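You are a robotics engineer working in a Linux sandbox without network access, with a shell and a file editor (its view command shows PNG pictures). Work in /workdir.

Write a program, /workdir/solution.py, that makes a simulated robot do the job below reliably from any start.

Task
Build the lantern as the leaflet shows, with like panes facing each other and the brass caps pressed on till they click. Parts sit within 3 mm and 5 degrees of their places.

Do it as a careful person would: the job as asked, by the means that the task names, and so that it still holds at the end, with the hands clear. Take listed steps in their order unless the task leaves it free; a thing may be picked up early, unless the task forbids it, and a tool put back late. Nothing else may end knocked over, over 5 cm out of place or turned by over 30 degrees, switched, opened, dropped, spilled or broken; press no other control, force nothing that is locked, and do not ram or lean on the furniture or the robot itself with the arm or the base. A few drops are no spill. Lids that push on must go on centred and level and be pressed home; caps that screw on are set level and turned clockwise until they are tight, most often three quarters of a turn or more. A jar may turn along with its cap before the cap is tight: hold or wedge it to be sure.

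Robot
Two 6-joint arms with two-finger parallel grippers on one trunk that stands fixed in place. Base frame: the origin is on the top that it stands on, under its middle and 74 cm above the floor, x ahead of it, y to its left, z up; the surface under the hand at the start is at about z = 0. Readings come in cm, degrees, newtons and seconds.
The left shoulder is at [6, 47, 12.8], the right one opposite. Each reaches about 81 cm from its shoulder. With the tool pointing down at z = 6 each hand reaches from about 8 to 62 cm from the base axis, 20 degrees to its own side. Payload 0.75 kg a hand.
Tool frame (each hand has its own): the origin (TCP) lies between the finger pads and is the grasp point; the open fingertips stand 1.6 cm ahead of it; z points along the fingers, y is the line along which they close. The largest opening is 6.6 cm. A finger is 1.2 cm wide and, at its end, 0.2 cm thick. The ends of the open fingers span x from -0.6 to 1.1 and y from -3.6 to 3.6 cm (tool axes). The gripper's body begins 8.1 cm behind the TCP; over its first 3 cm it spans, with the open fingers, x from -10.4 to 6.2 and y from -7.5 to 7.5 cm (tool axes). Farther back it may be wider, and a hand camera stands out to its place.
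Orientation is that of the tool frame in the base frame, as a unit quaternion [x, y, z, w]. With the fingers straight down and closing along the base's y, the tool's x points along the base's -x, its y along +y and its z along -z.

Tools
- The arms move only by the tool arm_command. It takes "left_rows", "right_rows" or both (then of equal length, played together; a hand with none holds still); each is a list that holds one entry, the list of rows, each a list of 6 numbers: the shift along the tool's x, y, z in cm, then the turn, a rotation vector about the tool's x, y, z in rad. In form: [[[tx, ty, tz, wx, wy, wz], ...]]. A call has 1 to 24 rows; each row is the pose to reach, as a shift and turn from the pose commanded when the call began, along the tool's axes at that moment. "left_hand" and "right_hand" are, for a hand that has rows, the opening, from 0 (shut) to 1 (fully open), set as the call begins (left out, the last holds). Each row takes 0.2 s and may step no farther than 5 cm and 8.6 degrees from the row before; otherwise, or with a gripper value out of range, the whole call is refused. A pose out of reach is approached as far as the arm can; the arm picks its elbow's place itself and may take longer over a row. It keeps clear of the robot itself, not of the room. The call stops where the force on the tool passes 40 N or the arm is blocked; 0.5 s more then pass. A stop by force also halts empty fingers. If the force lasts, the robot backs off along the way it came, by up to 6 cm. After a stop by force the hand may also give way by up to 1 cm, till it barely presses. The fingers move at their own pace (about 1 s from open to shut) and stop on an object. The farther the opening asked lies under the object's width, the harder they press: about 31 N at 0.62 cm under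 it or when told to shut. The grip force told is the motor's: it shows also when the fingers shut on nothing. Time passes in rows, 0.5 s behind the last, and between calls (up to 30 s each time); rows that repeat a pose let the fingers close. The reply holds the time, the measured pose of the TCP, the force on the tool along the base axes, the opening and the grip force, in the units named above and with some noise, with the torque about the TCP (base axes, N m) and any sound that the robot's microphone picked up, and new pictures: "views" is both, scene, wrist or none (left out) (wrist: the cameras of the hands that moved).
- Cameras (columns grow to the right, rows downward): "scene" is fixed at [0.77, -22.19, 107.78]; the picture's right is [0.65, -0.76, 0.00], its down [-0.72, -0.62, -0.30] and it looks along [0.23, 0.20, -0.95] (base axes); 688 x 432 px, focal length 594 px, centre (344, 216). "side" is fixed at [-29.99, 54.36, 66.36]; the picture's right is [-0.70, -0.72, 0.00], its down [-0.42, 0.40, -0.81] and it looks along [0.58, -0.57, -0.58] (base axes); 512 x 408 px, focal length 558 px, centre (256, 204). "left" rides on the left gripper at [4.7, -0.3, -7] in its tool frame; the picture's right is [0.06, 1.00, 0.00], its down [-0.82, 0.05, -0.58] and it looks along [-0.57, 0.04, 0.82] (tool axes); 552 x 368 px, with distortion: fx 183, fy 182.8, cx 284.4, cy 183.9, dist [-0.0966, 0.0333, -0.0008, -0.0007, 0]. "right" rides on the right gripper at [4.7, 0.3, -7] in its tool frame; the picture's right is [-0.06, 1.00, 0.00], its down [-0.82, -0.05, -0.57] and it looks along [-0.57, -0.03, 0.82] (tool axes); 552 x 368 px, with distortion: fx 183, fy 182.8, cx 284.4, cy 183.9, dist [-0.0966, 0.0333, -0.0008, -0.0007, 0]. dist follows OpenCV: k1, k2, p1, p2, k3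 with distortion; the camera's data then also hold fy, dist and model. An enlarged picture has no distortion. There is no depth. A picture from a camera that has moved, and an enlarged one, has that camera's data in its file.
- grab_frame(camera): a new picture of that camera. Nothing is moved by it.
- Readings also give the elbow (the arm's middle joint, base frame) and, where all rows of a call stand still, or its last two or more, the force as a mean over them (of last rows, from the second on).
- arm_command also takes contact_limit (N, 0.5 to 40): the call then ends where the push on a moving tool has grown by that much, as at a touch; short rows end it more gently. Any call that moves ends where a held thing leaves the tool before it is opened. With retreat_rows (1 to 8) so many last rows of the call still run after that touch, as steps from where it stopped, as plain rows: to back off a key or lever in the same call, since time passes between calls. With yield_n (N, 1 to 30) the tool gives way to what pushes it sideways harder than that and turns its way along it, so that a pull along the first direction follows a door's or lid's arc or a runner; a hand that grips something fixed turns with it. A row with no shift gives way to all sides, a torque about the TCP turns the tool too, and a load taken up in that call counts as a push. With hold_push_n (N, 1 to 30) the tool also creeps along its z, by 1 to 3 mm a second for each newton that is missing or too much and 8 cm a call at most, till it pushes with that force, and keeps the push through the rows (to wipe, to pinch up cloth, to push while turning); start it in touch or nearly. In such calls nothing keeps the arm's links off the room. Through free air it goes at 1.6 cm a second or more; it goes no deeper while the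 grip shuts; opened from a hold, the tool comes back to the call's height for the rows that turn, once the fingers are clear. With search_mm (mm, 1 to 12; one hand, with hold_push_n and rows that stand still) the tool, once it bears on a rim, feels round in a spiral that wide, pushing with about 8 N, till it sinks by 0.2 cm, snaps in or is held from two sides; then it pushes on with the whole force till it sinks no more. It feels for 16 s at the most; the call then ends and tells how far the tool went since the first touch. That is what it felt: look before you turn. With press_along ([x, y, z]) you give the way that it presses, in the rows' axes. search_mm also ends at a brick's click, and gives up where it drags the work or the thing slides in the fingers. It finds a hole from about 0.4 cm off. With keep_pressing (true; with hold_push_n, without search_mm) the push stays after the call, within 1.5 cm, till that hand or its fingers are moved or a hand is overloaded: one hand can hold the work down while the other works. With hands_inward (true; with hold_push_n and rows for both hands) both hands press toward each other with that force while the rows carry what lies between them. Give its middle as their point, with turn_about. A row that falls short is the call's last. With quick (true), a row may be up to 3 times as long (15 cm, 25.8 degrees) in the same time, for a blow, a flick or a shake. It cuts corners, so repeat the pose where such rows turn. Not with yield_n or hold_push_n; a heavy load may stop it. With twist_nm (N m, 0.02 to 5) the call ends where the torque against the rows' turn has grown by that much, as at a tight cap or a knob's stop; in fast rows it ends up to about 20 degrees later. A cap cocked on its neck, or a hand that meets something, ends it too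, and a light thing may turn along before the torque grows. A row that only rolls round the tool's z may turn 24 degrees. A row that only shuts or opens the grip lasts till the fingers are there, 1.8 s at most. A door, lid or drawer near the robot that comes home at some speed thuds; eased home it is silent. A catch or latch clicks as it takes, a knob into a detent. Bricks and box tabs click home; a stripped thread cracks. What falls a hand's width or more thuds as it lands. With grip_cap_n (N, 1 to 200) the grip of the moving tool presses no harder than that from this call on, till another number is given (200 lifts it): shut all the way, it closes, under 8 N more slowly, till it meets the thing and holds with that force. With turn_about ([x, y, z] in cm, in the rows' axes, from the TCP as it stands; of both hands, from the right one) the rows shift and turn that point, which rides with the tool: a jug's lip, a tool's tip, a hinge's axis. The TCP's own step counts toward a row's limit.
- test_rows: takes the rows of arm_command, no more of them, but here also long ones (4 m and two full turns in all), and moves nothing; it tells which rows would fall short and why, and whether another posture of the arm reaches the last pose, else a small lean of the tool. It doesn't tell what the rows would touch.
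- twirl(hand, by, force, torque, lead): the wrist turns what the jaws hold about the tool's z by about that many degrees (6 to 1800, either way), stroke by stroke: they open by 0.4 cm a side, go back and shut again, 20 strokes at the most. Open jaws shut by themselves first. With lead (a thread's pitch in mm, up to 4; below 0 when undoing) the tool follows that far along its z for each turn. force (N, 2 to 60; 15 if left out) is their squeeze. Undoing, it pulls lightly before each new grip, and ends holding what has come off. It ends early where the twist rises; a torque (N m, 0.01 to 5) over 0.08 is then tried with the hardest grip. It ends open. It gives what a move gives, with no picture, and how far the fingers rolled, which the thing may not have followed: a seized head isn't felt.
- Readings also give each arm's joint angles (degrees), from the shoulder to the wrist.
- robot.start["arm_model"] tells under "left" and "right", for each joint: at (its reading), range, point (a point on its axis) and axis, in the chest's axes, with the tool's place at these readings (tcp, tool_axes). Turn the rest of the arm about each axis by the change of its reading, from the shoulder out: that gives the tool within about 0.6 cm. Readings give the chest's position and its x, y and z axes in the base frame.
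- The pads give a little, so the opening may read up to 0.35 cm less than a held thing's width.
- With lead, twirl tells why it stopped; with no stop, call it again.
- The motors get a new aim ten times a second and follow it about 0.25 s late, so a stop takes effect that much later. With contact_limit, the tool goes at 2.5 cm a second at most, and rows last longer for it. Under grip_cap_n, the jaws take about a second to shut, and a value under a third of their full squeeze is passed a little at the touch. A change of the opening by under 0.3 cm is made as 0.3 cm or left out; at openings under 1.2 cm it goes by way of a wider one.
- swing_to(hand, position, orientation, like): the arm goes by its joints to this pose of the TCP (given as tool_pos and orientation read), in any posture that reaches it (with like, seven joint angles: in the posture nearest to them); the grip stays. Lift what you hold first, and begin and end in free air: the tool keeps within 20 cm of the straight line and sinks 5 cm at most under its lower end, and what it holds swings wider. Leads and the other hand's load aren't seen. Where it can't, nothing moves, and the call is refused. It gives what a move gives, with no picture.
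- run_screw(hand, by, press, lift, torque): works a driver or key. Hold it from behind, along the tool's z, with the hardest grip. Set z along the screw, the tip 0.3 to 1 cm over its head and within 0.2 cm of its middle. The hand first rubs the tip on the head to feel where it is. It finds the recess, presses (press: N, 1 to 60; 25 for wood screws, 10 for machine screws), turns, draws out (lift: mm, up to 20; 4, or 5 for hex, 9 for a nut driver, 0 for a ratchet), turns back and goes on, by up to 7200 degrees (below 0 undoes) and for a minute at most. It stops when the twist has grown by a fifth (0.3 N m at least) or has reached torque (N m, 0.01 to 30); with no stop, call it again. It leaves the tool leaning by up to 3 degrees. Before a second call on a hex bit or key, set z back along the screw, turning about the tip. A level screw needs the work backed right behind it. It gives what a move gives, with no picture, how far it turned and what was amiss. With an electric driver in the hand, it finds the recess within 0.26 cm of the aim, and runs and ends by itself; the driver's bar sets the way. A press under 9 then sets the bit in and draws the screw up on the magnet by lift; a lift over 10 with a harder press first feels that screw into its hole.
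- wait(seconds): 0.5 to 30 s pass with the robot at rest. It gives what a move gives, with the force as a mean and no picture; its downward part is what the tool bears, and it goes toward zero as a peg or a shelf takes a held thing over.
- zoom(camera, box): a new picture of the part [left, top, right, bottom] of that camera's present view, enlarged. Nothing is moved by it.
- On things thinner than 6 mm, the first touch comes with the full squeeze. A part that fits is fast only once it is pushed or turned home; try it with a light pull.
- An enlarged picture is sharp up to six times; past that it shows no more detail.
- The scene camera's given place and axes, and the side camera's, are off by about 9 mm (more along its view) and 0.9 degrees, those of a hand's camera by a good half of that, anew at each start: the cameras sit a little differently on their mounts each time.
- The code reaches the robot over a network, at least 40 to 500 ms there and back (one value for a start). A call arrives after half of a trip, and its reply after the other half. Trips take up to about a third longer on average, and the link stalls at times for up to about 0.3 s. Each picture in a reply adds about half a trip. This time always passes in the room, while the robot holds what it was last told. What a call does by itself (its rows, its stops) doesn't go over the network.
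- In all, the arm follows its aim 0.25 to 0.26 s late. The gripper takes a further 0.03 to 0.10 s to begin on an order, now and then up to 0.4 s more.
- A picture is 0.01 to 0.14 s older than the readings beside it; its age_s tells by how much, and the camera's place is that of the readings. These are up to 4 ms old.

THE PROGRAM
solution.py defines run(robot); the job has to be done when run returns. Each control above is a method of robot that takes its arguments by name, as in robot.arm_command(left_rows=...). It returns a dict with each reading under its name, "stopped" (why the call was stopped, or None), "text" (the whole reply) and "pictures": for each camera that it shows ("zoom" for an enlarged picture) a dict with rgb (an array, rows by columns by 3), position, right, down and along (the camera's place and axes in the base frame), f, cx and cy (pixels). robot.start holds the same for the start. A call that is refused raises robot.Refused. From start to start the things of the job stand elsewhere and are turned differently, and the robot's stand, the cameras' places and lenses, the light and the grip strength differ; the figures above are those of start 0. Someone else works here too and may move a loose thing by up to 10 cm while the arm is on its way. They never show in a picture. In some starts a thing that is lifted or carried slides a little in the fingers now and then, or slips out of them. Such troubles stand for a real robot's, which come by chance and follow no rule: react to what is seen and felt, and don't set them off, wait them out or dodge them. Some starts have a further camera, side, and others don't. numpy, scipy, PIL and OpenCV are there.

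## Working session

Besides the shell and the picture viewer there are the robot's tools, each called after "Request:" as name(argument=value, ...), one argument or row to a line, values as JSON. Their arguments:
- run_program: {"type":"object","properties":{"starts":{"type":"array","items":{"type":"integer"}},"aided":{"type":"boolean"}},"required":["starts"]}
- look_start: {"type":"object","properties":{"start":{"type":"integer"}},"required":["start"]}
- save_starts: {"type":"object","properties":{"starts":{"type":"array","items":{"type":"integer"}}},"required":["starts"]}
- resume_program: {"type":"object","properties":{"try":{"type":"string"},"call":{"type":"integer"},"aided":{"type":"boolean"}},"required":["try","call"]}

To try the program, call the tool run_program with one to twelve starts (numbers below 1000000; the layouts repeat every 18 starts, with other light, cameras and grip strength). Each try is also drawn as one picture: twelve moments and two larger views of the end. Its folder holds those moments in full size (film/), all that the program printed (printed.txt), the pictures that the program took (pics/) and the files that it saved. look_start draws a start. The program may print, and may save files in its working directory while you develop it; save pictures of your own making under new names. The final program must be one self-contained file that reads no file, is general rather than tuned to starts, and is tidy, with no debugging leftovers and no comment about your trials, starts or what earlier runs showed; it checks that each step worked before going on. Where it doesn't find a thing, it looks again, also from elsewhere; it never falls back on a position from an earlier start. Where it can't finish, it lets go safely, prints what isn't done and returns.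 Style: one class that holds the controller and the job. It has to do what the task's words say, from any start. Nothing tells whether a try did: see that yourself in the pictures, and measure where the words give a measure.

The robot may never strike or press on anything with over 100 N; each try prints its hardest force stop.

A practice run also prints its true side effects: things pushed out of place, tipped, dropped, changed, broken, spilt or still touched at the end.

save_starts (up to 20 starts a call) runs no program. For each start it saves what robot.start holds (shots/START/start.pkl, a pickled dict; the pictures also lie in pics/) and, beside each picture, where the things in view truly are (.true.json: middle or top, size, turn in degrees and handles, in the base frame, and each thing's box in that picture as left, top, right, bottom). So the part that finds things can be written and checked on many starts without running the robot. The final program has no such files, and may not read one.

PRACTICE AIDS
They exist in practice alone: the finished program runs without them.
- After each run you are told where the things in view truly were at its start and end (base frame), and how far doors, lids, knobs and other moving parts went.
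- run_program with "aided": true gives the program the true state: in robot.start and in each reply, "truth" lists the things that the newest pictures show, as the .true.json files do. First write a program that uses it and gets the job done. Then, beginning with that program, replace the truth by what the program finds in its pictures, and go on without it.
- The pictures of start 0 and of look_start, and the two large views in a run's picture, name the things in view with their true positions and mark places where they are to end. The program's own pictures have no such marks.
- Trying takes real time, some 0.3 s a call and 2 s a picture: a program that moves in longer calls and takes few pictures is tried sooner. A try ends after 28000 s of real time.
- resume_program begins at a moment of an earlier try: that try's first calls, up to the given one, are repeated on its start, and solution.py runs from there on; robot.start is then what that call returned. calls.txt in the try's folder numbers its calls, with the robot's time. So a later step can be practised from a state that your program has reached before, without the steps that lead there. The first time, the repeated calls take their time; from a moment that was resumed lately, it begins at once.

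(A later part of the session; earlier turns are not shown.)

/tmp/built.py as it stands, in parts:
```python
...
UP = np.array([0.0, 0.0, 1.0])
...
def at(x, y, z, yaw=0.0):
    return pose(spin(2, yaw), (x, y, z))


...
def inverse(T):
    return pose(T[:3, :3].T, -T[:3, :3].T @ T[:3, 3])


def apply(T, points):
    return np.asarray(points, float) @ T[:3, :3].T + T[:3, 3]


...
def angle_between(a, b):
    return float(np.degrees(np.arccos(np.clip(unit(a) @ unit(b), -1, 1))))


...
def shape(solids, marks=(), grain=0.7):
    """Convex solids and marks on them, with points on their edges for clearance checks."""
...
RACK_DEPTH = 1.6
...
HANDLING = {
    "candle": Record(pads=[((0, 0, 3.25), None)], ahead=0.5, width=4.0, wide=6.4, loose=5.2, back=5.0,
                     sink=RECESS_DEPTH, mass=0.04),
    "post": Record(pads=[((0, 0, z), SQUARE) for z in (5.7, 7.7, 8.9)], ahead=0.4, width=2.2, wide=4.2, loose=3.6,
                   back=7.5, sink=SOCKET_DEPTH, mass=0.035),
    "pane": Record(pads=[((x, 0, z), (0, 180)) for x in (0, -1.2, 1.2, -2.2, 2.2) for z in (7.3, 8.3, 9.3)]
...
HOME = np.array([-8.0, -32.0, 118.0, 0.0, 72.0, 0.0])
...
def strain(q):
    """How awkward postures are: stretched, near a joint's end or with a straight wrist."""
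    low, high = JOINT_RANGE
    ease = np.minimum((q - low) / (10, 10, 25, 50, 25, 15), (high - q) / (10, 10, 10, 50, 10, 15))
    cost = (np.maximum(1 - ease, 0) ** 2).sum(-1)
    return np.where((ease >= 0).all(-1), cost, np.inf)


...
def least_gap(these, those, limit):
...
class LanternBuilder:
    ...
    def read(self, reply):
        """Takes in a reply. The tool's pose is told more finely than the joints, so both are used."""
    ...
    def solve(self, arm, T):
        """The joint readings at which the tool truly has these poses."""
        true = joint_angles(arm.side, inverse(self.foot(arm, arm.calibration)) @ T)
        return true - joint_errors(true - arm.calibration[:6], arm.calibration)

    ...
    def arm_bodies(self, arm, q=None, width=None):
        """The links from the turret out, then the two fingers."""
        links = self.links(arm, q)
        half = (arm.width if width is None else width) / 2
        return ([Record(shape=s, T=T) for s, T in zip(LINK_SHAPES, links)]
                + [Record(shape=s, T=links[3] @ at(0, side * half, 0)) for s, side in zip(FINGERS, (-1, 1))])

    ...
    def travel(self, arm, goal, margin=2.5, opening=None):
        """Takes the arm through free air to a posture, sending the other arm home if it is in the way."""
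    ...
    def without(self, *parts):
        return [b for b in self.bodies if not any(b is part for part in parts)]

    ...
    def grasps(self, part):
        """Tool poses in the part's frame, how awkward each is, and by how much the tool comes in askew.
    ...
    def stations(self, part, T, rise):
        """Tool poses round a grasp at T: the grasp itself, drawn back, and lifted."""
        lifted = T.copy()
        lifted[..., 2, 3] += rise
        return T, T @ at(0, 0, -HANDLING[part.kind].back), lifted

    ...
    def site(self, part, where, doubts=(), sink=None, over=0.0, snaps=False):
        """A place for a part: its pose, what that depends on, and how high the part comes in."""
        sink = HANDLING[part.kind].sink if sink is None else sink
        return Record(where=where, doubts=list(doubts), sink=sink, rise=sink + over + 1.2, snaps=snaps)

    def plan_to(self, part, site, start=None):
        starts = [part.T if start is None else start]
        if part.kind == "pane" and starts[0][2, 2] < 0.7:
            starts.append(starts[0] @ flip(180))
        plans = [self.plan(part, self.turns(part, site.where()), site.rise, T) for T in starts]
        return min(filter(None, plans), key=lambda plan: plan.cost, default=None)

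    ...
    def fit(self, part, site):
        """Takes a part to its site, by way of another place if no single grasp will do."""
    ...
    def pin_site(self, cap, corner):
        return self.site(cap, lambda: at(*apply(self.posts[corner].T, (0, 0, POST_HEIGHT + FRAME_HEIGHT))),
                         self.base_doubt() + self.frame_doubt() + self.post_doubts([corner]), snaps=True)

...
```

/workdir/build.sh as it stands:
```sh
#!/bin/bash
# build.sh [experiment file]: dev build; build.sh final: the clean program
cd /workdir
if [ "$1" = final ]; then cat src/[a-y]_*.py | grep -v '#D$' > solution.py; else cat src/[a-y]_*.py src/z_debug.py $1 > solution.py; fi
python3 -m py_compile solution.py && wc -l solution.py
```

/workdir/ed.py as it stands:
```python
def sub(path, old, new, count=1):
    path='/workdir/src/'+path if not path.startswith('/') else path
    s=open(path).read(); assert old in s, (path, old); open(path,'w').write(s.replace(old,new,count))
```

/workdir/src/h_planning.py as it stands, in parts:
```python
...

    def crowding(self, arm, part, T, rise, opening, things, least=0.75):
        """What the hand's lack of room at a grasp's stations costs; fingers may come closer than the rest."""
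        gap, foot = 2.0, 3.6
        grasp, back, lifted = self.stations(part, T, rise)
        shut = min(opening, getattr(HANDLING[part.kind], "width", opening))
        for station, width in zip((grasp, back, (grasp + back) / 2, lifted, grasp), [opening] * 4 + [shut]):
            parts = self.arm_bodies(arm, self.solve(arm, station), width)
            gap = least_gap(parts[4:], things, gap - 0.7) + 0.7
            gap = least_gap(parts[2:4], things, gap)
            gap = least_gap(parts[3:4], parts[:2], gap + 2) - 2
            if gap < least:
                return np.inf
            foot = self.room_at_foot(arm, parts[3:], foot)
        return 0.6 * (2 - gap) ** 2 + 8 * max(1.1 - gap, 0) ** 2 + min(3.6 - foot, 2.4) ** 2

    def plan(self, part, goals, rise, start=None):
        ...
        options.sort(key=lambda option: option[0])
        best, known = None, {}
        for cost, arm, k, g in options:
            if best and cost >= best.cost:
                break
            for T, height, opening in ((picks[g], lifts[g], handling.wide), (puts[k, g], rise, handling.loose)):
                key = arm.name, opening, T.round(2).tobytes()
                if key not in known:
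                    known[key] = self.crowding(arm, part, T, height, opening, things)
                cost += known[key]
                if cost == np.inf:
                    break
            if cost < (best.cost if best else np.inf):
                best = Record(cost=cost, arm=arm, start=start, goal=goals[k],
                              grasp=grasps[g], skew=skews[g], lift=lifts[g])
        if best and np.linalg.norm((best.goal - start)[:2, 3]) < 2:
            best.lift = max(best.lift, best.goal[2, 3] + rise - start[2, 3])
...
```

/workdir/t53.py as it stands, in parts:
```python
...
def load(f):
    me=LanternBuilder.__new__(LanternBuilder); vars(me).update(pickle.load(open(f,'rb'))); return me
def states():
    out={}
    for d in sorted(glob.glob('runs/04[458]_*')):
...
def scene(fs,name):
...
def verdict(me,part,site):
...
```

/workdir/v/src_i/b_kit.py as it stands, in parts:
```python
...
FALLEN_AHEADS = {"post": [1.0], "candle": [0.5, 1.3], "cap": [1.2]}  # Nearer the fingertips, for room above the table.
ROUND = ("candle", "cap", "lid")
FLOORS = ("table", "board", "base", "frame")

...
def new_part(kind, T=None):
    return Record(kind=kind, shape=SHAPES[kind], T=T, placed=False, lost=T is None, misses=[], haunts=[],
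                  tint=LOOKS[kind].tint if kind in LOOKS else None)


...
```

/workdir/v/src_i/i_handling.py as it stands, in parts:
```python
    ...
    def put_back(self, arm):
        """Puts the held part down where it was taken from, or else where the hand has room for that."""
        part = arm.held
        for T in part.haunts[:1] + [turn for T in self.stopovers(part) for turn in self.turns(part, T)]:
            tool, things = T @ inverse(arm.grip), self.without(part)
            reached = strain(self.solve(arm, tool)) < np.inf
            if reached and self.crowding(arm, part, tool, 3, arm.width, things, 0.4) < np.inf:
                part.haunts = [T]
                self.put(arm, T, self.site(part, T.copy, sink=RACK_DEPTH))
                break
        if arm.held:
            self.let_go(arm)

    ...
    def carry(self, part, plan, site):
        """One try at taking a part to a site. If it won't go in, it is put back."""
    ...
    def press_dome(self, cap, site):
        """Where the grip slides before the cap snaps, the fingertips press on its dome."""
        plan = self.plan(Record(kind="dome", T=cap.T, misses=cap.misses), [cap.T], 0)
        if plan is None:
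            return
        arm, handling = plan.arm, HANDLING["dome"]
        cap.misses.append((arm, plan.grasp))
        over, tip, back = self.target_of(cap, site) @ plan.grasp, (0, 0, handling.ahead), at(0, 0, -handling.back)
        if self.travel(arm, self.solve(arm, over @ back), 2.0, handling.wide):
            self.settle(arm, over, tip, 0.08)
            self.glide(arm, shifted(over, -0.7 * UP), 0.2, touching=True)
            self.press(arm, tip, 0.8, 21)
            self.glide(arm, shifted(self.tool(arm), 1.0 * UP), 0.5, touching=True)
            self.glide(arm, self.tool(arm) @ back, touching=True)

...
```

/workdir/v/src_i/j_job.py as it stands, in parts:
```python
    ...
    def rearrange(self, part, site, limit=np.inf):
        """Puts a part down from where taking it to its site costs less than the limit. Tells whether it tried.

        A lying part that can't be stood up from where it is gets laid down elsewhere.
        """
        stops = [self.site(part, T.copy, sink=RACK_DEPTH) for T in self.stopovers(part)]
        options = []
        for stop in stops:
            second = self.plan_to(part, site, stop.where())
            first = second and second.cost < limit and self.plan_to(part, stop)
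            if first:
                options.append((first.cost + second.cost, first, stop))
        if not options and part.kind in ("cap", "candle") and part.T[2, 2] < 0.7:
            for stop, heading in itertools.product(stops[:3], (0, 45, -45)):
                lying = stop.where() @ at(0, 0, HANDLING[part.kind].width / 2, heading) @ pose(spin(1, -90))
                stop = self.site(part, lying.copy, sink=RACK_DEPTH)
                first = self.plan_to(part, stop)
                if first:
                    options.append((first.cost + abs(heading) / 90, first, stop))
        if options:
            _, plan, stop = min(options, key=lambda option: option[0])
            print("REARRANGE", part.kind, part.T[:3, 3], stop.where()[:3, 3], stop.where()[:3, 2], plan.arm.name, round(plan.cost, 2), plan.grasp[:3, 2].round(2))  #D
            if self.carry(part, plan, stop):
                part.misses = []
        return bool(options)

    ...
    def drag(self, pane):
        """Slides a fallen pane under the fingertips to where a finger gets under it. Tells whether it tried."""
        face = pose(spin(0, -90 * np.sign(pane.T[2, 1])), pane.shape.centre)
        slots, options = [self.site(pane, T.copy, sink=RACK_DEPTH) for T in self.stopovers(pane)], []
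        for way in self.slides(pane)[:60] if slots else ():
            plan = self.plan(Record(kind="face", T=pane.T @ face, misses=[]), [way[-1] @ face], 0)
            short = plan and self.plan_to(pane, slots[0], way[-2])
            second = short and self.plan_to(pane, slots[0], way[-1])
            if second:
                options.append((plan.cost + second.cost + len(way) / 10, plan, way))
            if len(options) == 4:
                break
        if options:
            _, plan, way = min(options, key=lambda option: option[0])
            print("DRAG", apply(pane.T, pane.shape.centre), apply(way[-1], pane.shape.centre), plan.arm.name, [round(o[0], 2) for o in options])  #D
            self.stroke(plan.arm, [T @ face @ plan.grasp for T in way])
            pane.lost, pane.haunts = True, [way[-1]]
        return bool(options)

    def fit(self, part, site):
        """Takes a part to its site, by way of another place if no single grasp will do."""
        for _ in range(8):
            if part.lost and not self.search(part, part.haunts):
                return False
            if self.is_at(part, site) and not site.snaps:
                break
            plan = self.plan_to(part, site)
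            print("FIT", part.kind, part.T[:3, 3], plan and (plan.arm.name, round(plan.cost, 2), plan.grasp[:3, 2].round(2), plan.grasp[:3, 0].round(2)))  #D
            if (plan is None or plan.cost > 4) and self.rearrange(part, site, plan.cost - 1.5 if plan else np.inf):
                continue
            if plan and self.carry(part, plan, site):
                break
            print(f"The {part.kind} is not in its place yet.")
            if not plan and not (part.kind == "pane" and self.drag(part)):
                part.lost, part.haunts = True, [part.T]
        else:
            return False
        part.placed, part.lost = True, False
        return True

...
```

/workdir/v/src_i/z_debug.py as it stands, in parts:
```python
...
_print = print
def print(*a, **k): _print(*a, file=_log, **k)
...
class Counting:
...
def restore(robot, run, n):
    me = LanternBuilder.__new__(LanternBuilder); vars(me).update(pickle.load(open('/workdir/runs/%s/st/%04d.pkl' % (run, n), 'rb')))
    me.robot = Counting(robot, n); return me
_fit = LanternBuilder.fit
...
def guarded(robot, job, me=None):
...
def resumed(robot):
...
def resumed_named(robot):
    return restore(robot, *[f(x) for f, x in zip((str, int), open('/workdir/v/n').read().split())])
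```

View /workdir/runs/049_start293/film.png

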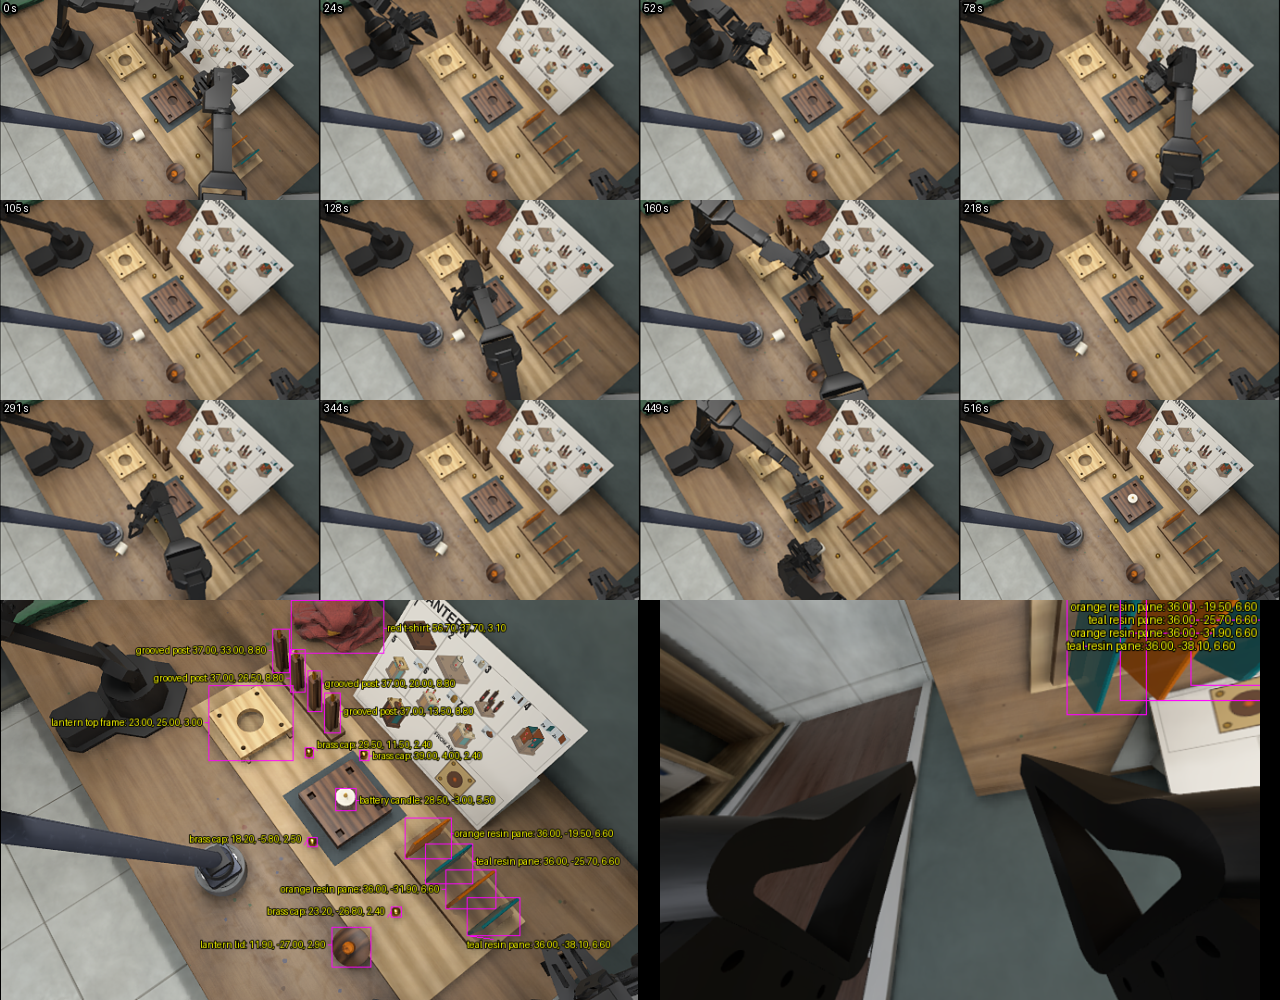

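```bash
cd /workdir; cat > t55.py <<'EOF'
exec(open('t53.py').read().split("if __name__")[0])
import io,contextlib
for f in sorted(glob.glob('v/mc/NONE*')):
    fs,name,T=pickle.load(open(f,'rb')); me,part,site=scene(fs,name); part.T=T
    for a in me.arms: a.q=HOME.copy()
    c=apply(T,part.shape.centre)
    print(f,'lying' if T[2,2]<.7 else 'up',c.round(1),apply(inverse(me.robot_pose),c).round(1),T[:3,2].round(2))
    hd=HANDLING[part.kind]
    G,aw,ang=me.grasps(part); picks=T@G
    things=me.without(part)
    for arm in me.arms:
        ok=np.isfinite(np.max([strain(me.solve(arm,S)) for S in me.stations(part,picks,2.5)],0))
        res=[]
        for g in np.flatnonzero(ok):
            grasp,back,lifted=me.stations(part,picks[g],2.5)
            worst=(9,None)
            for st in (grasp,back,lifted):
                parts=me.arm_bodies(arm,me.solve(arm,st),hd.wide)
                for b in things:
                    gap=min(least_gap(parts[4:],[b],2)+0.7,least_gap(parts[2:4],[b],2))
                    if gap<worst[0]: worst=(round(gap,2),b.kind)
            res.append((worst[0],worst[1],round(angle_between(picks[g][:3,2],-UP)),round(np.degrees(np.arctan2(picks[g][1,2],picks[g][0,2])))))
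        res.sort(key=lambda r:-r[0]); print('   ',arm.name,ok.sum(),res[:4])
EOF
timeout 550 python3 t55.py
```

```text
v/mc/NONE_0_cap1_758533.pkl up [8.  0.7 2.6] [35.3 -3.6  2.6] [0. 0. 1.]
    left 146 [(np.float64(-0.35), 'base', 46, -135), (np.float64(-0.37), 'frame', 38, -135), (np.float64(-0.45), 'post', 38, -120), (np.float64(-0.52), 'base', 46, -120)]
    right 177 [(np.float64(-0.21), 'frame', 38, 150), (np.float64(-0.26), 'leaflet', 46, 150), (np.float64(-0.35), 'base', 46, 135), (np.float64(-0.53), 'base', 60, 120)]
v/mc/NONE_10_cap1_709414.pkl lying [-20.9 -24.5   0.9] [  9.3 -27.4   0.9] [ 1.   -0.04 -0.01]
    left 0 []
    right 64 [(np.float64(0.69), 'lid', 16, -145), (np.float64(0.67), 'lid', 16, -145), (np.float64(0.65), 'lid', 14, -49), (np.float64(0.65), 'lid', 14, -49)]
v/mc/NONE_12_cap0_62020.pkl up [-15.5   6.    1. ] [11.8  2.5  1. ] [0. 0. 1.]
    left 237 [(np.float64(0.45), 'board', 15, -15), (np.float64(0.41), 'board', 0, 165), (np.float64(0.37), 'board', 15, -165), (np.float64(0.36), 'frame', 15, 0)]
    right 203 [(np.float64(0.45), 'board', 15, -15), (np.float64(0.41), 'board', 0, 165), (np.float64(0.37), 'board', 15, -165), (np.float64(0.36), 'frame', 15, 0)]
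v/mc/NONE_12_cap3_181350.pkl lying [ -6.8 -43.    0.9] [ 19.3 -46.7   0.9] [0.51 0.86 0.01]
    left 0 []
    right 64 [(np.float64(0.66), 'robot', 23, -144), (np.float64(0.65), 'robot', 43, -120), (np.float64(0.65), 'table', 31, -137), (np.float64(0.65), 'table', 31, -137)]
v/mc/NONE_17_candle_177182.pkl lying [17.8 19.6  2.1] [51.7 12.1  2.1] [1.   0.03 0.02]
    left 56 [(np.float64(0.35), 'leaflet', 10, -80), (np.float64(0.15), 'leaflet', 23, 2), (np.float64(0.09), 'leaflet', 11, 2), (np.float64(0.07), 'leaflet', 1, 2)]
    right 0 []
v/mc/NONE_17_candle_482212.pkl lying [24.7 21.   2.1] [58.6 13.6  2.1] [0.99 0.14 0.02]
    left 36 [(2, 'board', 50, -81), (2, 'board', 40, -80), (2, 'board', 40, -80), (2, 'board', 30, -80)]
    right 0 []
v/mc/NONE_17_candle_737687.pkl lying [24.2 23.5  2.1] [58.1 16.1  2.1] [1.   0.06 0.02]
    left 46 [(2, 'board', 50, -86), (2, 'board', 40, -85), (2, 'board', 40, -85), (2, 'board', 30, -84)]
    right 0 []
v/mc/NONE_17_cap3_540007.pkl lying [ -9.5 -23.3   2.3] [ 24.8 -31.    2.3] [-0.98 -0.19  0.01]
    left 0 []
    right 48 [(np.float64(0.32), 'cap', 37, -155), (np.float64(0.32), 'cap', 37, -155), (np.float64(0.28), 'cap', 24, -146), (np.float64(0.28), 'cap', 24, -146)]
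v/mc/NONE_2_cap2_140452.pkl up [13.5 -1.7  2.4] [52.2 -6.   2.4] [0. 0. 1.]
    left 38 [(np.float64(-0.11), 'post', 53, -90), (np.float64(-0.12), 'board', 46, -90), (np.float64(-0.17), 'board', 60, -90), (np.float64(-0.54), 'frame', 46, -90)]
    right 172 [(np.float64(0.54), 'frame', 0, 30), (np.float64(0.51), 'frame', 0, -30), (np.float64(0.37), 'leaflet', 0, 0), (np.float64(0.34), 'leaflet', 0, 15)]
v/mc/NONE_3_cap1_362016.pkl up [11.8 -1.   2.4] [44.6 -9.7  2.4] [0. 0. 1.]
    left 50 [(np.float64(-0.17), 'board', 60, -105), (np.float64(-0.43), 'post', 53, -105), (np.float64(-1.09), 'board', 53, -105), (np.float64(-1.15), 'post', 60, -90)]
    right 178 [(np.float64(0.32), 'frame', 38, 120), (np.float64(0.27), 'frame', 28, 135), (np.float64(0.2), 'frame', 28, 150), (np.float64(0.19), 'leaflet', 38, 135)]
v/mc/NONE_3_cap1_379491.pkl up [17.  -6.4  1. ] [ 49.6 -15.1   1. ] [0. 0. 1.]
    left 2 [(np.float64(-2.89), 'post', 60, -45), (np.float64(-2.89), 'post', 60, -45)]
    right 173 [(np.float64(0.53), 'frame', 15, 30), (np.float64(0.47), 'leaflet', 38, 60), (np.float64(0.43), 'leaflet', 15, 0), (np.float64(0.41), 'leaflet', 28, 60)]
v/mc/NONE_3_cap1_827466.pkl up [17.2 -6.3  1. ] [ 49.9 -15.1   1. ] [0. 0. 1.]
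    left 2 [(np.float64(-2.67), 'post', 60, -45), (np.float64(-2.8), 'post', 60, -45)]
    right 171 [(np.float64(0.43), 'leaflet', 15, 30), (np.float64(0.41), 'frame', 15, -45), (np.float64(0.36), 'post', 28, 45), (np.float64(0.33), 'post', 28, 45)]
```

```bash
cd /workdir; cat > /tmp/e.py <<'EOF'
from ed import sub
sub('b_kit.py','''placed=False, lost=T is None, misses=[], haunts=[],
''','''placed=False, lost=T is None, misses=[], haunts=[], room=ROOM,
''')
sub('b_kit.py','''ROUND = ("candle", "cap", "lid")
''','''ROOM, SCANT_ROOM = 0.75, 0.3  # What a hand keeps from other things at a grasp: as a rule, and where it must.
ROUND = ("candle", "cap", "lid")
''')
sub('h_planning.py','''opening, things, least=0.75):''','''opening, things, least):''')
sub('h_planning.py','''self.crowding(arm, part, T, height, opening, things)''','''self.crowding(arm, part, T, height, opening, things, part.room)''')
sub('i_handling.py','''arm.width, things, 0.4)''','''arm.width, things, SCANT_ROOM)''')
sub('i_handling.py','''Record(kind="dome", T=cap.T, misses=cap.misses)''','''Record(kind="dome", T=cap.T, misses=cap.misses, room=ROOM)''')
sub('j_job.py','''Record(kind="face", T=pane.T @ face, misses=[])''','''Record(kind="face", T=pane.T @ face, misses=[], room=ROOM)''')
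sub('j_job.py','''                part.lost, part.haunts = True, [part.T]
''','''                part.lost, part.haunts, part.room = True, [part.T], SCANT_ROOM
''')
sub('j_job.py','''            if self.carry(part, plan, stop):
                part.misses = []
''','''            if self.carry(part, plan, stop):
                part.misses, part.room = [], ROOM
''')
EOF
PYTHONPATH=. python3 /tmp/e.py; grep -n "def add\b" -A8 src/*.py; grep -n "self.plan(\|crowding(" src/*.py
cat > t56.py <<'EOF'
exec(open('t53.py').read().split("if __name__")[0])
for f in sorted(glob.glob('v/mc/NONE*')):
    fs,name,T=pickle.load(open(f,'rb')); me,part,site=scene(fs,name); part.T=T; part.room=SCANT_ROOM
    t=time.time(); print(f,verdict(me,part,site), round(time.time()-t),flush=True)
EOF
timeout 550 python3 t56.py
```

```text
src/f_looking.py:3:    def add(self, kind, T):
src/f_looking.py-4-        self.bodies.append(new_part(kind, T))
src/f_looking.py-5-        return self.bodies[-1]
src/f_looking.py-6-
src/f_looking.py-7-    def all_of(self, kind):
src/f_looking.py-8-        return [b for b in self.bodies if b.kind == kind]
src/f_looking.py-9-
src/f_looking.py-10-    def without(self, *parts):
src/f_looking.py-11-        return [b for b in self.bodies if not any(b is part for part in parts)]
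src/h_planning.py:36:    def crowding(self, arm, part, T, rise, opening, things, least):
src/h_planning.py:79:                    known[key] = self.crowding(arm, part, T, height, opening, things, part.room)
src/i_handling.py:158:            if reached and self.crowding(arm, part, tool, 3, arm.width, things, SCANT_ROOM) < np.inf:
src/i_handling.py:235:        plan = self.plan(Record(kind="dome", T=cap.T, misses=cap.misses, room=ROOM), [cap.T], 0)
src/j_job.py:13:        plans = [self.plan(part, self.turns(part, site.where()), site.rise, T) for T in starts]
src/j_job.py:88:            plan = self.plan(Record(kind="face", T=pane.T @ face, misses=[], room=ROOM), [way[-1] @ face], 0)
v/mc/NONE_0_cap1_758533.pkl NONE 12
v/mc/NONE_10_cap1_709414.pkl direct 5.2 2
v/mc/NONE_12_cap0_62020.pkl direct 5.5 1
v/mc/NONE_12_cap3_181350.pkl direct 6.9 2
REARRANGE candle [14.82 19.46  2.  ] [ 0.  16.   3.4] [-1.  0.  0.] left 9.24 [-0.12 -0.99  0.  ]
v/mc/NONE_17_candle_177182.pkl via 9.2 8
REARRANGE candle [21.78 20.55  2.  ] [-8.  16.   3.4] [-1.  0.  0.] left 2.67 [-0.45 -0.89  0.  ]
v/mc/NONE_17_candle_482212.pkl via 2.7 8
REARRANGE candle [21.31 23.35  2.  ] [-8.  16.   3.4] [-1.  0.  0.] left 2.44 [-0.29 -0.96  0.  ]
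v/mc/NONE_17_candle_737687.pkl via 2.4 9
REARRANGE cap [ -8.52 -23.14   2.3 ] [-10.  -16.    2.3] [-1.  0.  0.] right 10.0 [ 0.14 -0.81  0.57]
v/mc/NONE_17_cap3_540007.pkl via 10.0 11
v/mc/NONE_2_cap2_140452.pkl direct 4.3 1
v/mc/NONE_3_cap1_362016.pkl direct 7.6 1
v/mc/NONE_3_cap1_379491.pkl direct 4.8 1
v/mc/NONE_3_cap1_827466.pkl direct 5.9 1
```

```bash
cd /workdir; cat > /tmp/e.py <<'EOF'
from ed import sub
sub('z_debug.py','''    me.robot = Counting(robot, n); return me''','''    for b in me.bodies + me.caps + [me.lid, me.candle]: vars(b).setdefault('room', ROOM)
    me.robot = Counting(robot, n); return me''')
EOF
PYTHONPATH=. python3 /tmp/e.py
python3 - <<'EOF'
s=open('t53.py').read()
s=s.replace("vars(me).update(pickle.load(open(f,'rb'))); return me","vars(me).update(pickle.load(open(f,'rb')))\n    for b in me.bodies+me.caps+[me.lid,me.candle]: vars(b).setdefault('room',ROOM)\n    return me")
open('t53.py','w').write(s)
EOF
for r in 290 291; do grep -n "STATE\|^FIT" runs/048_start$r/log.txt | cut -c1-110 | tail -16; done
```

```text
293:FIT pane [  7.5 -28.9   1.4] ('right', np.float64(0.08), array([ 0.,  0., -1.]), array([-1.,  0., -0.]))
316:STATE 371 t=582
317:FIT pane [  7.5 -35.1   1.4] ('right', np.float64(0.08), array([ 0.,  0., -1.]), array([-1.,  0., -0.]))
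340:STATE 399 t=622
341:FIT frame [-5.5 28.   2.3] ('left', np.float64(1.55), array([ 0.  ,  0.47, -0.88]), array([-0.  , -0.88, -
364:STATE 430 t=671
365:FIT cap [-18.8    6.61   0.15] ('right', np.float64(0.76), array([-0.,  0., -1.]), array([ 0.27, -0.96, -0
388:STATE 461 t=753
389:FIT cap [ -3.39 -26.28   1.49] ('right', np.float64(0.82), array([-0.,  0., -1.]), array([ 0.7 , -0.72, -0
412:STATE 489 t=806
413:FIT cap [ 17.41 -27.54   0.14] ('right', np.float64(0.8), array([ 0., -0., -1.]), array([-1.  ,  0.01, -0.
436:STATE 515 t=854
437:FIT cap [ 10.25 -10.63   1.51] ('right', np.float64(1.26), array([-0.26,  0.  , -0.97]), array([ 0.97, -0.
460:STATE 544 t=904
461:FIT lid [-13.21 -30.42   1.36] ('right', np.float64(0.0), array([-0.,  0., -1.]), array([ 0.83, -0.56, -0.
487:STATE 581 t=952
294:FIT pane [  7.5 -28.9   1.4] ('right', np.float64(0.08), array([ 0.,  0., -1.]), array([-1.,  0., -0.]))
321:STATE 366 t=599
322:FIT pane [  7.5 -35.1   1.4] ('right', np.float64(0.08), array([ 0.,  0., -1.]), array([-1.,  0., -0.]))
345:STATE 394 t=640
346:FIT frame [-5.5 28.   2.3] ('left', np.float64(1.55), array([ 0.47, -0.  , -0.88]), array([-0.88,  0.  , -
369:STATE 423 t=690
370:FIT cap [ 16.75 -25.76   0.14] ('right', np.float64(0.82), array([-0.,  0., -1.]), array([ 0.97, -0.25, -0
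392:STATE 448 t=764
393:FIT cap [13.85 -9.12  1.51] ('right', np.float64(0.84), array([ 0., -0., -1.]), array([-0.53,  0.85, -0.  
416:STATE 479 t=834
417:FIT cap [-11.72  -0.3    1.48] ('right', np.float64(1.44), array([ 0.26, -0.01, -0.97]), array([ 0.96, -0.
439:STATE 505 t=888
440:FIT cap [  9.4  -46.4    0.97] ('right', np.float64(2.53), array([-0.05, -0.8 , -0.6 ]), array([-0.04, -0.
463:STATE 536 t=942
464:FIT lid [-10.02 -27.41   1.38] ('right', np.float64(0.0), array([-0., -0., -1.]), array([ 0.89,  0.45, -0.
490:STATE 570 t=994
```

```bash
cd /workdir; cat > x14.py <<'EOF'
CFG = eval(open('/workdir/v/cfg').read())
def job(me):
    caps = sorted(me.caps, key=lambda c: np.linalg.norm(c.T[:2, 3] - (14, -20)))
    for cap, (place, corner) in zip(caps, CFG):
        cap.room = 0.2
        T = at(*place); stop = me.site(cap, T.copy, sink=RACK_DEPTH)
        plan = me.plan_to(cap, stop); _print('set down', plan and plan.cost)
        if not plan: continue
        me.carry(cap, plan, stop); cap.room, cap.misses = ROOM, []
        for a in me.arms: me.travel(a, HOME)
        _print(cap.T[:3, 3], me.fit(cap, me.pin_site(cap, corner)))
    for a in me.arms: me.travel(a, HOME)
def run(robot): guarded(robot, job, resumed(robot) or resumed_named(robot))
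EOF
echo "[((17.0,-6.4,0.0),(1,-1)),((12.2,-1.0,1.4),(1,1))]" > v/cfg
echo "048_start291 423" > v/n; ./build.sh x14.py
```

```text
2229 solution.py
```

Request:
resume_program(
  try="048_start291",
  call=423,
)

```text
start 291: the program ran to its end; ended at 1172 s after 186 calls; force stops 0; side effects: none; picture: runs/050_start291/film.png
truly, at the start (base frame, cm): battery candle middle [15.1, -25.4, 3.0], turned 6.0 degrees; grooved post middle [42.0, 28.0, 8.8], turned -90.0 degrees; grooved post middle [42.0, 21.5, 8.8], turned -90.0 degrees; grooved post middle [42.0, 15.0, 8.8], turned -90.0 degrees; grooved post middle [42.0, 8.5, 8.8], turned -90.0 degrees; orange resin pane middle [41.0, -24.5, 6.6], turned 0.0 degrees; teal resin pane middle [41.0, -30.7, 6.6], turned 0.0 degrees; orange resin pane middle [41.0, -36.9, 6.6], turned 0.0 degrees; teal resin pane middle [41.0, -43.1, 6.6], turned 0.0 degrees; lantern top frame middle [28.0, 20.0, 3.0], turned -90.0 degrees; lantern lid middle [23.5, -35.4, 3.5], turned -80.0 degrees; brass cap middle [47.3, -17.1, 2.4], turned 148.0 degrees; brass cap middle [42.9, -53.4, 0.9], turned -2.0 degrees; brass cap middle [21.8, -8.3, 2.4], turned 104.0 degrees; brass cap middle [50.2, -33.7, 1.0], turned -104.0 degrees; lantern base middle [33.5, -8.0, 2.9], turned -90.0 degrees
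truly, at the end (base frame, cm): battery candle middle [33.6, -7.9, 5.5], turned 38.0 degrees; grooved post middle [38.5, -13.0, 9.8], turned 90.0 degrees; grooved post middle [28.5, -3.0, 9.8], turned -90.0 degrees; grooved post middle [38.5, -2.9, 9.8], turned -180.0 degrees; grooved post middle [28.5, -12.9, 9.8], turned 1.0 degrees; orange resin pane middle [33.6, -3.0, 9.4], turned 0.0 degrees; teal resin pane middle [38.6, -7.9, 9.4], turned 90.0 degrees; orange resin pane middle [33.6, -12.9, 9.4], turned 0.0 degrees; teal resin pane middle [28.5, -7.9, 9.4], turned 90.0 degrees; lantern top frame middle [33.5, -7.9, 15.4], turned 180.0 degrees; lantern lid middle [23.5, -35.4, 3.5], turned -80.0 degrees; brass cap middle [38.5, -2.9, 17.1], turned 75.0 degrees; brass cap middle [42.9, -53.4, 0.9], turned -2.0 degrees; brass cap middle [21.8, -8.3, 2.4], turned 104.0 degrees; brass cap middle [38.5, -13.0, 17.1], turned -102.0 degrees; red t-shirt middle [61.7, 32.7, 3.1], its own corners (two of the hem, then the upper outer ends) [[69.5, 33.4, 0.1], [62.3, 32.4, 0.1], [56.7, 42.8, 0.1], [67.1, 25.2, 0.1]], the middle of its top edge [53.3, 35.1, 0.5], 20% lying open
set down 3.756024103552736
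[17.09 -6.33  0.05] True
set down 5.813731453772669
[12.18 -0.99  1.49] True
[] snaps 2 cpu 189
```

```bash
cd /workdir; grep -v '^  \[\|<settle>\|<travel>\|post_hand' runs/050_start291/log.txt | cut -c1-200 | head -90
```

```text
RESUMED 048_start291 423
   inspect cap 0.61 0.96
   shut 1.69
  <take> t=0..703 cpu 0.4 -> True
WAY OUT 1 2 4 2.5
   entered [-0.06 -0.   -1.04] [-1.3 -1.3  2.3]
   down [0.09 0.13 0.05] [0.2 0.8 7.6]
  <put> t=705..731 cpu 5.8 -> True
   sits cap 0.63 [ 0.09  0.07  0.05 -0.05  0.04 -0.  ]
  <sits> t=737..737 cpu 0.6 -> True
STATE 450 t=748
FIT cap [17.09 -6.33  0.05] None
The cap is not in its place yet.
   likeliest cap 1 score 1.00 tint 0.98 [17.08 -6.31  1.1 ] [0.   0.01 1.  ] ['scene', 'right']
   likeliest cap 14 score 1.02 tint 0.98 [17.07 -6.31  1.1 ] [0.   0.02 1.  ] ['scene', 'right']
   likeliest cap 1 score 1.03 tint 0.98 [17.07 -6.31  1.1 ] [0.01 0.02 1.  ] ['scene', 'right']
  <examine> t=748..782 cpu 1.9 -> True
  <search> t=748..782 cpu 1.9 -> True
FIT cap [17.06 -6.33  0.1 ] ('right', np.float64(5.66), array([-0.01, -0.26, -0.97]), array([ 0.04,  0.96, -0.26]))
REARRANGE cap [17.06 -6.33  0.1 ] [ -6.  -20.    1.4] [0. 0. 1.] right 5.57 [-0.01 -0.26 -0.97]
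   inspect cap 0.66 0.96
   shut 1.69
  <take> t=782..824 cpu 0.5 -> True
WAY OUT 2 0 4 2.5
   entered [-0.06  0.03 -0.97] [0.5 1.  4.3]
   down [-0.07  0.03  0.08] [ 0.5  1.3 14.4]
  <put> t=825..863 cpu 5.0 -> True
   sits cap 0.76 [-0.05  0.02  0.08 -0.04 -0.05 -0.  ]
  <sits> t=868..868 cpu 0.9 -> True
FIT cap [ -6.05 -19.98   1.48] ('right', np.float64(0.83), array([ 0.,  0., -1.]), array([-0.71, -0.71, -0.  ]))
   inspect cap 0.70 0.96
   shut 1.68
  <take> t=868..890 cpu 0.8 -> True
   entered [ 0.02  0.04 -0.68] [11.8 14.1  5.3]
   press 6 [ 5.12 -4.91 16.37] [12.9 13.3  6.1]
   press 9 [ 5.06 -4.96 16.33] [-3.9 -4.   7.8]
  !! t=917 None ['heard: snap']
   press 12 [ 5.04 -4.96 16.24] [ 0.5  0.8 17.3]
  <press> t=914..918 cpu 0.0 -> None
  <put> t=892..918 cpu 2.2 -> True
  <fit> t=748..922 cpu 96.0 -> True
   inspect cap 0.71 0.96
   shut 1.69
  <take> t=922..938 cpu 0.6 -> True
   entered [-0.08  0.01 -0.96] [4.  2.2 4.4]
   down [-0.06 -0.04  0.12] [3.2 0.5 8.5]
  <put> t=940..969 cpu 4.5 -> True
   sits cap 0.77 [-0.02  0.01  0.09 -0.01 -0.01  0.  ]
  <sits> t=974..974 cpu 1.0 -> True
STATE 546 t=987
FIT cap [12.18 -0.99  1.49] None
The cap is not in its place yet.
   likeliest cap 1 score 1.09 tint 0.98 [12.17 -1.03  2.49] [0. 0. 1.] ['right', 'left']
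   likeliest cap 14 score 1.09 tint 0.98 [12.17 -1.03  2.49] [0.   0.01 1.  ] ['right', 'left']
   likeliest cap 1 score 1.09 tint 0.98 [12.17 -1.03  2.49] [0.   0.01 1.  ] ['right', 'left']
  <examine> t=987..1023 cpu 2.3 -> True
  <search> t=987..1023 cpu 2.3 -> True
FIT cap [12.17 -1.04  1.49] ('right', np.float64(5.8), array([ 0.01,  0.47, -0.88]), array([-0.01, -0.88, -0.47]))
REARRANGE cap [12.17 -1.04  1.49] [-10.   14.    1.4] [0. 0. 1.] right 5.8 [ 0.01  0.47 -0.88]
WAY OUT 0 2 3 2.5
   inspect cap 0.82 0.96
   shut 1.69
  <take> t=1023..1066 cpu 4.5 -> True
WAY OUT 2 0 4 2.5
   entered [-0.    0.01 -0.96] [1.1 3.6 4.1]
   down [0.04 0.14 0.11] [-1.3  8.6 13.2]
  <put> t=1068..1104 cpu 4.1 -> True
   sits cap 0.75 [ 0.05  0.11  0.12 -0.09 -0.    0.  ]
  <sits> t=1109..1109 cpu 0.6 -> True
FIT cap [-9.95 14.11  1.52] ('right', np.float64(1.21), array([-0.  ,  0.26, -0.97]), array([-0.  ,  0.97,  0.26]))
   inspect cap 0.78 0.96
   shut 1.69
  <take> t=1109..1126 cpu 0.5 -> True
   entered [ 0.02  0.02 -0.69] [10.7 17.7  6.8]
   press 6 [ 5.14  5.14 16.32] [ 8.1 13.9 12.4]
   press 9 [ 5.07  5.04 16.28] [-2.6 -2.6 10.6]
  !! t=1152 None ['heard: snap']
   press 12 [ 4.98  5.   16.19] [ -5.8 -10.2   8.7]
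  <press> t=1149..1153 cpu 0.0 -> None
  <put> t=1128..1153 cpu 2.9 -> True
  <fit> t=987..1157 cpu 72.6 -> True
STATE 609 t=1172
```

```bash
cd /workdir; ./build.sh final; awk 'length>120' solution.py; grep -n "print(" solution.py; grep -n "#D\|DBG\|open(\|pickle" solution.py; python3 -m pyflakes solution.py 2>/dev/null | head; cat src/a_geometry.py | head -120
```

```text
2060 solution.py
770:                    print(f"The {arm.held.kind} has slipped out of the fingers.")
1558:            print(f"The {part.kind} is no longer where it was seen.")
1902:            print(f"The {part.kind} is not in its place yet.")
2004:                    print("A post has come out of its socket.")
2051:            print("The work had to stop:", trouble)
2056:        print("Not done: " + ", ".join(name for name, _ in steps) + "." if steps else "The lantern is built.")
"""Builds the lantern of the leaflet with two arms.

All places are kept in the board's frame: its origin lies on the table under the middle of the mat,
x points away from the robot and z up. Lengths are in cm and joint angles in degrees. Cameras and
parts are located by fitting the edges of a model of the kit to the pictures.
"""
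import itertools
from types import SimpleNamespace as Record

import cv2
import numpy as np
from scipy.spatial import ConvexHull
from scipy.spatial.transform import Rotation

HANDS = ("left", "right")
UP = np.array([0.0, 0.0, 1.0])


# ---------------------------------------------------------------- poses

def pose(rotation=None, position=(0, 0, 0)):
    T = np.eye(4)
    T[:3, 3] = position
    if rotation is not None:
        T[:3, :3] = rotation
    return T


def at(x, y, z, yaw=0.0):
    return pose(spin(2, yaw), (x, y, z))


def spin(axis, degrees):
    """Rotation matrices about the x, y or z axis (0, 1, 2), for one angle or an array of them."""
    angle = np.radians(degrees)
    i, j = (axis + 1) % 3, (axis + 2) % 3
    R = np.zeros(np.shape(angle) + (3, 3))
    R[..., axis, axis] = 1
    R[..., i, i] = R[..., j, j] = np.cos(angle)
    R[..., j, i] = np.sin(angle)
    R[..., i, j] = -R[..., j, i]
    return R


def inverse(T):
    return pose(T[:3, :3].T, -T[:3, :3].T @ T[:3, 3])


def apply(T, points):
    return np.asarray(points, float) @ T[:3, :3].T + T[:3, 3]


def shifted(T, shift):
    return pose(T[:3, :3], T[:3, 3] + shift)


def nudged(T, step):
    """T after a shift and a turn (a rotation vector, about T's origin), both in the outer axes."""
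    return pose(Rotation.from_rotvec(step[3:]).as_matrix() @ T[:3, :3], T[:3, 3] + step[:3])


def nudged_about(T, step, pivot):
    return nudged(pose(None, pivot), step) @ shifted(T, -pivot)


def nudged_against(T, step):
    """Where a camera at T must be to see the world as if that had taken the step about the camera."""
    R = Rotation.from_rotvec(-step[3:]).as_matrix()
    return pose(R @ T[:3, :3], T[:3, 3] - R @ step[:3])


def offset(A, B):
    """The step that nudges B to A; both may be stacks of poses."""
    turn = Rotation.from_matrix(A[..., :3, :3] @ np.swapaxes(B[..., :3, :3], -1, -2))
    return np.concatenate([A[..., :3, 3] - B[..., :3, 3], turn.as_rotvec()], -1)


def unit(v):
    return v / (np.linalg.norm(v, axis=-1, keepdims=True) + 1e-12)


def angle_between(a, b):
    return float(np.degrees(np.arccos(np.clip(unit(a) @ unit(b), -1, 1))))


def spread(shift, turn, axes=np.eye(3)):
    """Covariance of a pose from its standard deviations (cm, degrees) along the given axes."""
    deviations = np.r_[np.broadcast_to(shift, 3), np.radians(np.broadcast_to(turn, 3))]
    A = np.kron(np.eye(2), axes) * deviations
    return A @ A.T


def leaning(azimuth, lean, roll=0.0):
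    """Tool axes that point down, leaning towards the azimuth; at roll 0 the camera is the low side."""
    return spin(2, azimuth) @ spin(1, 180.0 - lean) @ spin(2, roll)


def about(covariance, lever):
    """The covariance of a pose that shifts and turns about a point; its origin lies `lever` from there."""
    carry = np.eye(6)
    carry[:3, 3:] = np.cross(np.eye(3), lever).T
    return carry @ covariance @ carry.T


# ---------------------------------------------------------------- shapes

def hull(points):
    """A convex solid: its planes, and its edges as rows of both ends, both normals and sharpness."""
    points = np.asarray(points, float)
    h = ConvexHull(points)
    edges = []
    for i, neighbours in enumerate(h.neighbors):
        for k, j in enumerate(neighbours):
            n, m = h.equations[i, :3], h.equations[j, :3]
            if i < j and n @ m < 0.9999:
                a, b = points[np.delete(h.simplices[i], k)]
                edges.append(np.r_[a, b, n, m, n @ m < 0.6])
    centre = (points.min(0) + points.max(0)) / 2
    return Record(planes=np.unique(h.equations.round(6), axis=0), edges=np.array(edges), centre=centre,
                  radius=np.linalg.norm(points - centre, axis=1).max())
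```

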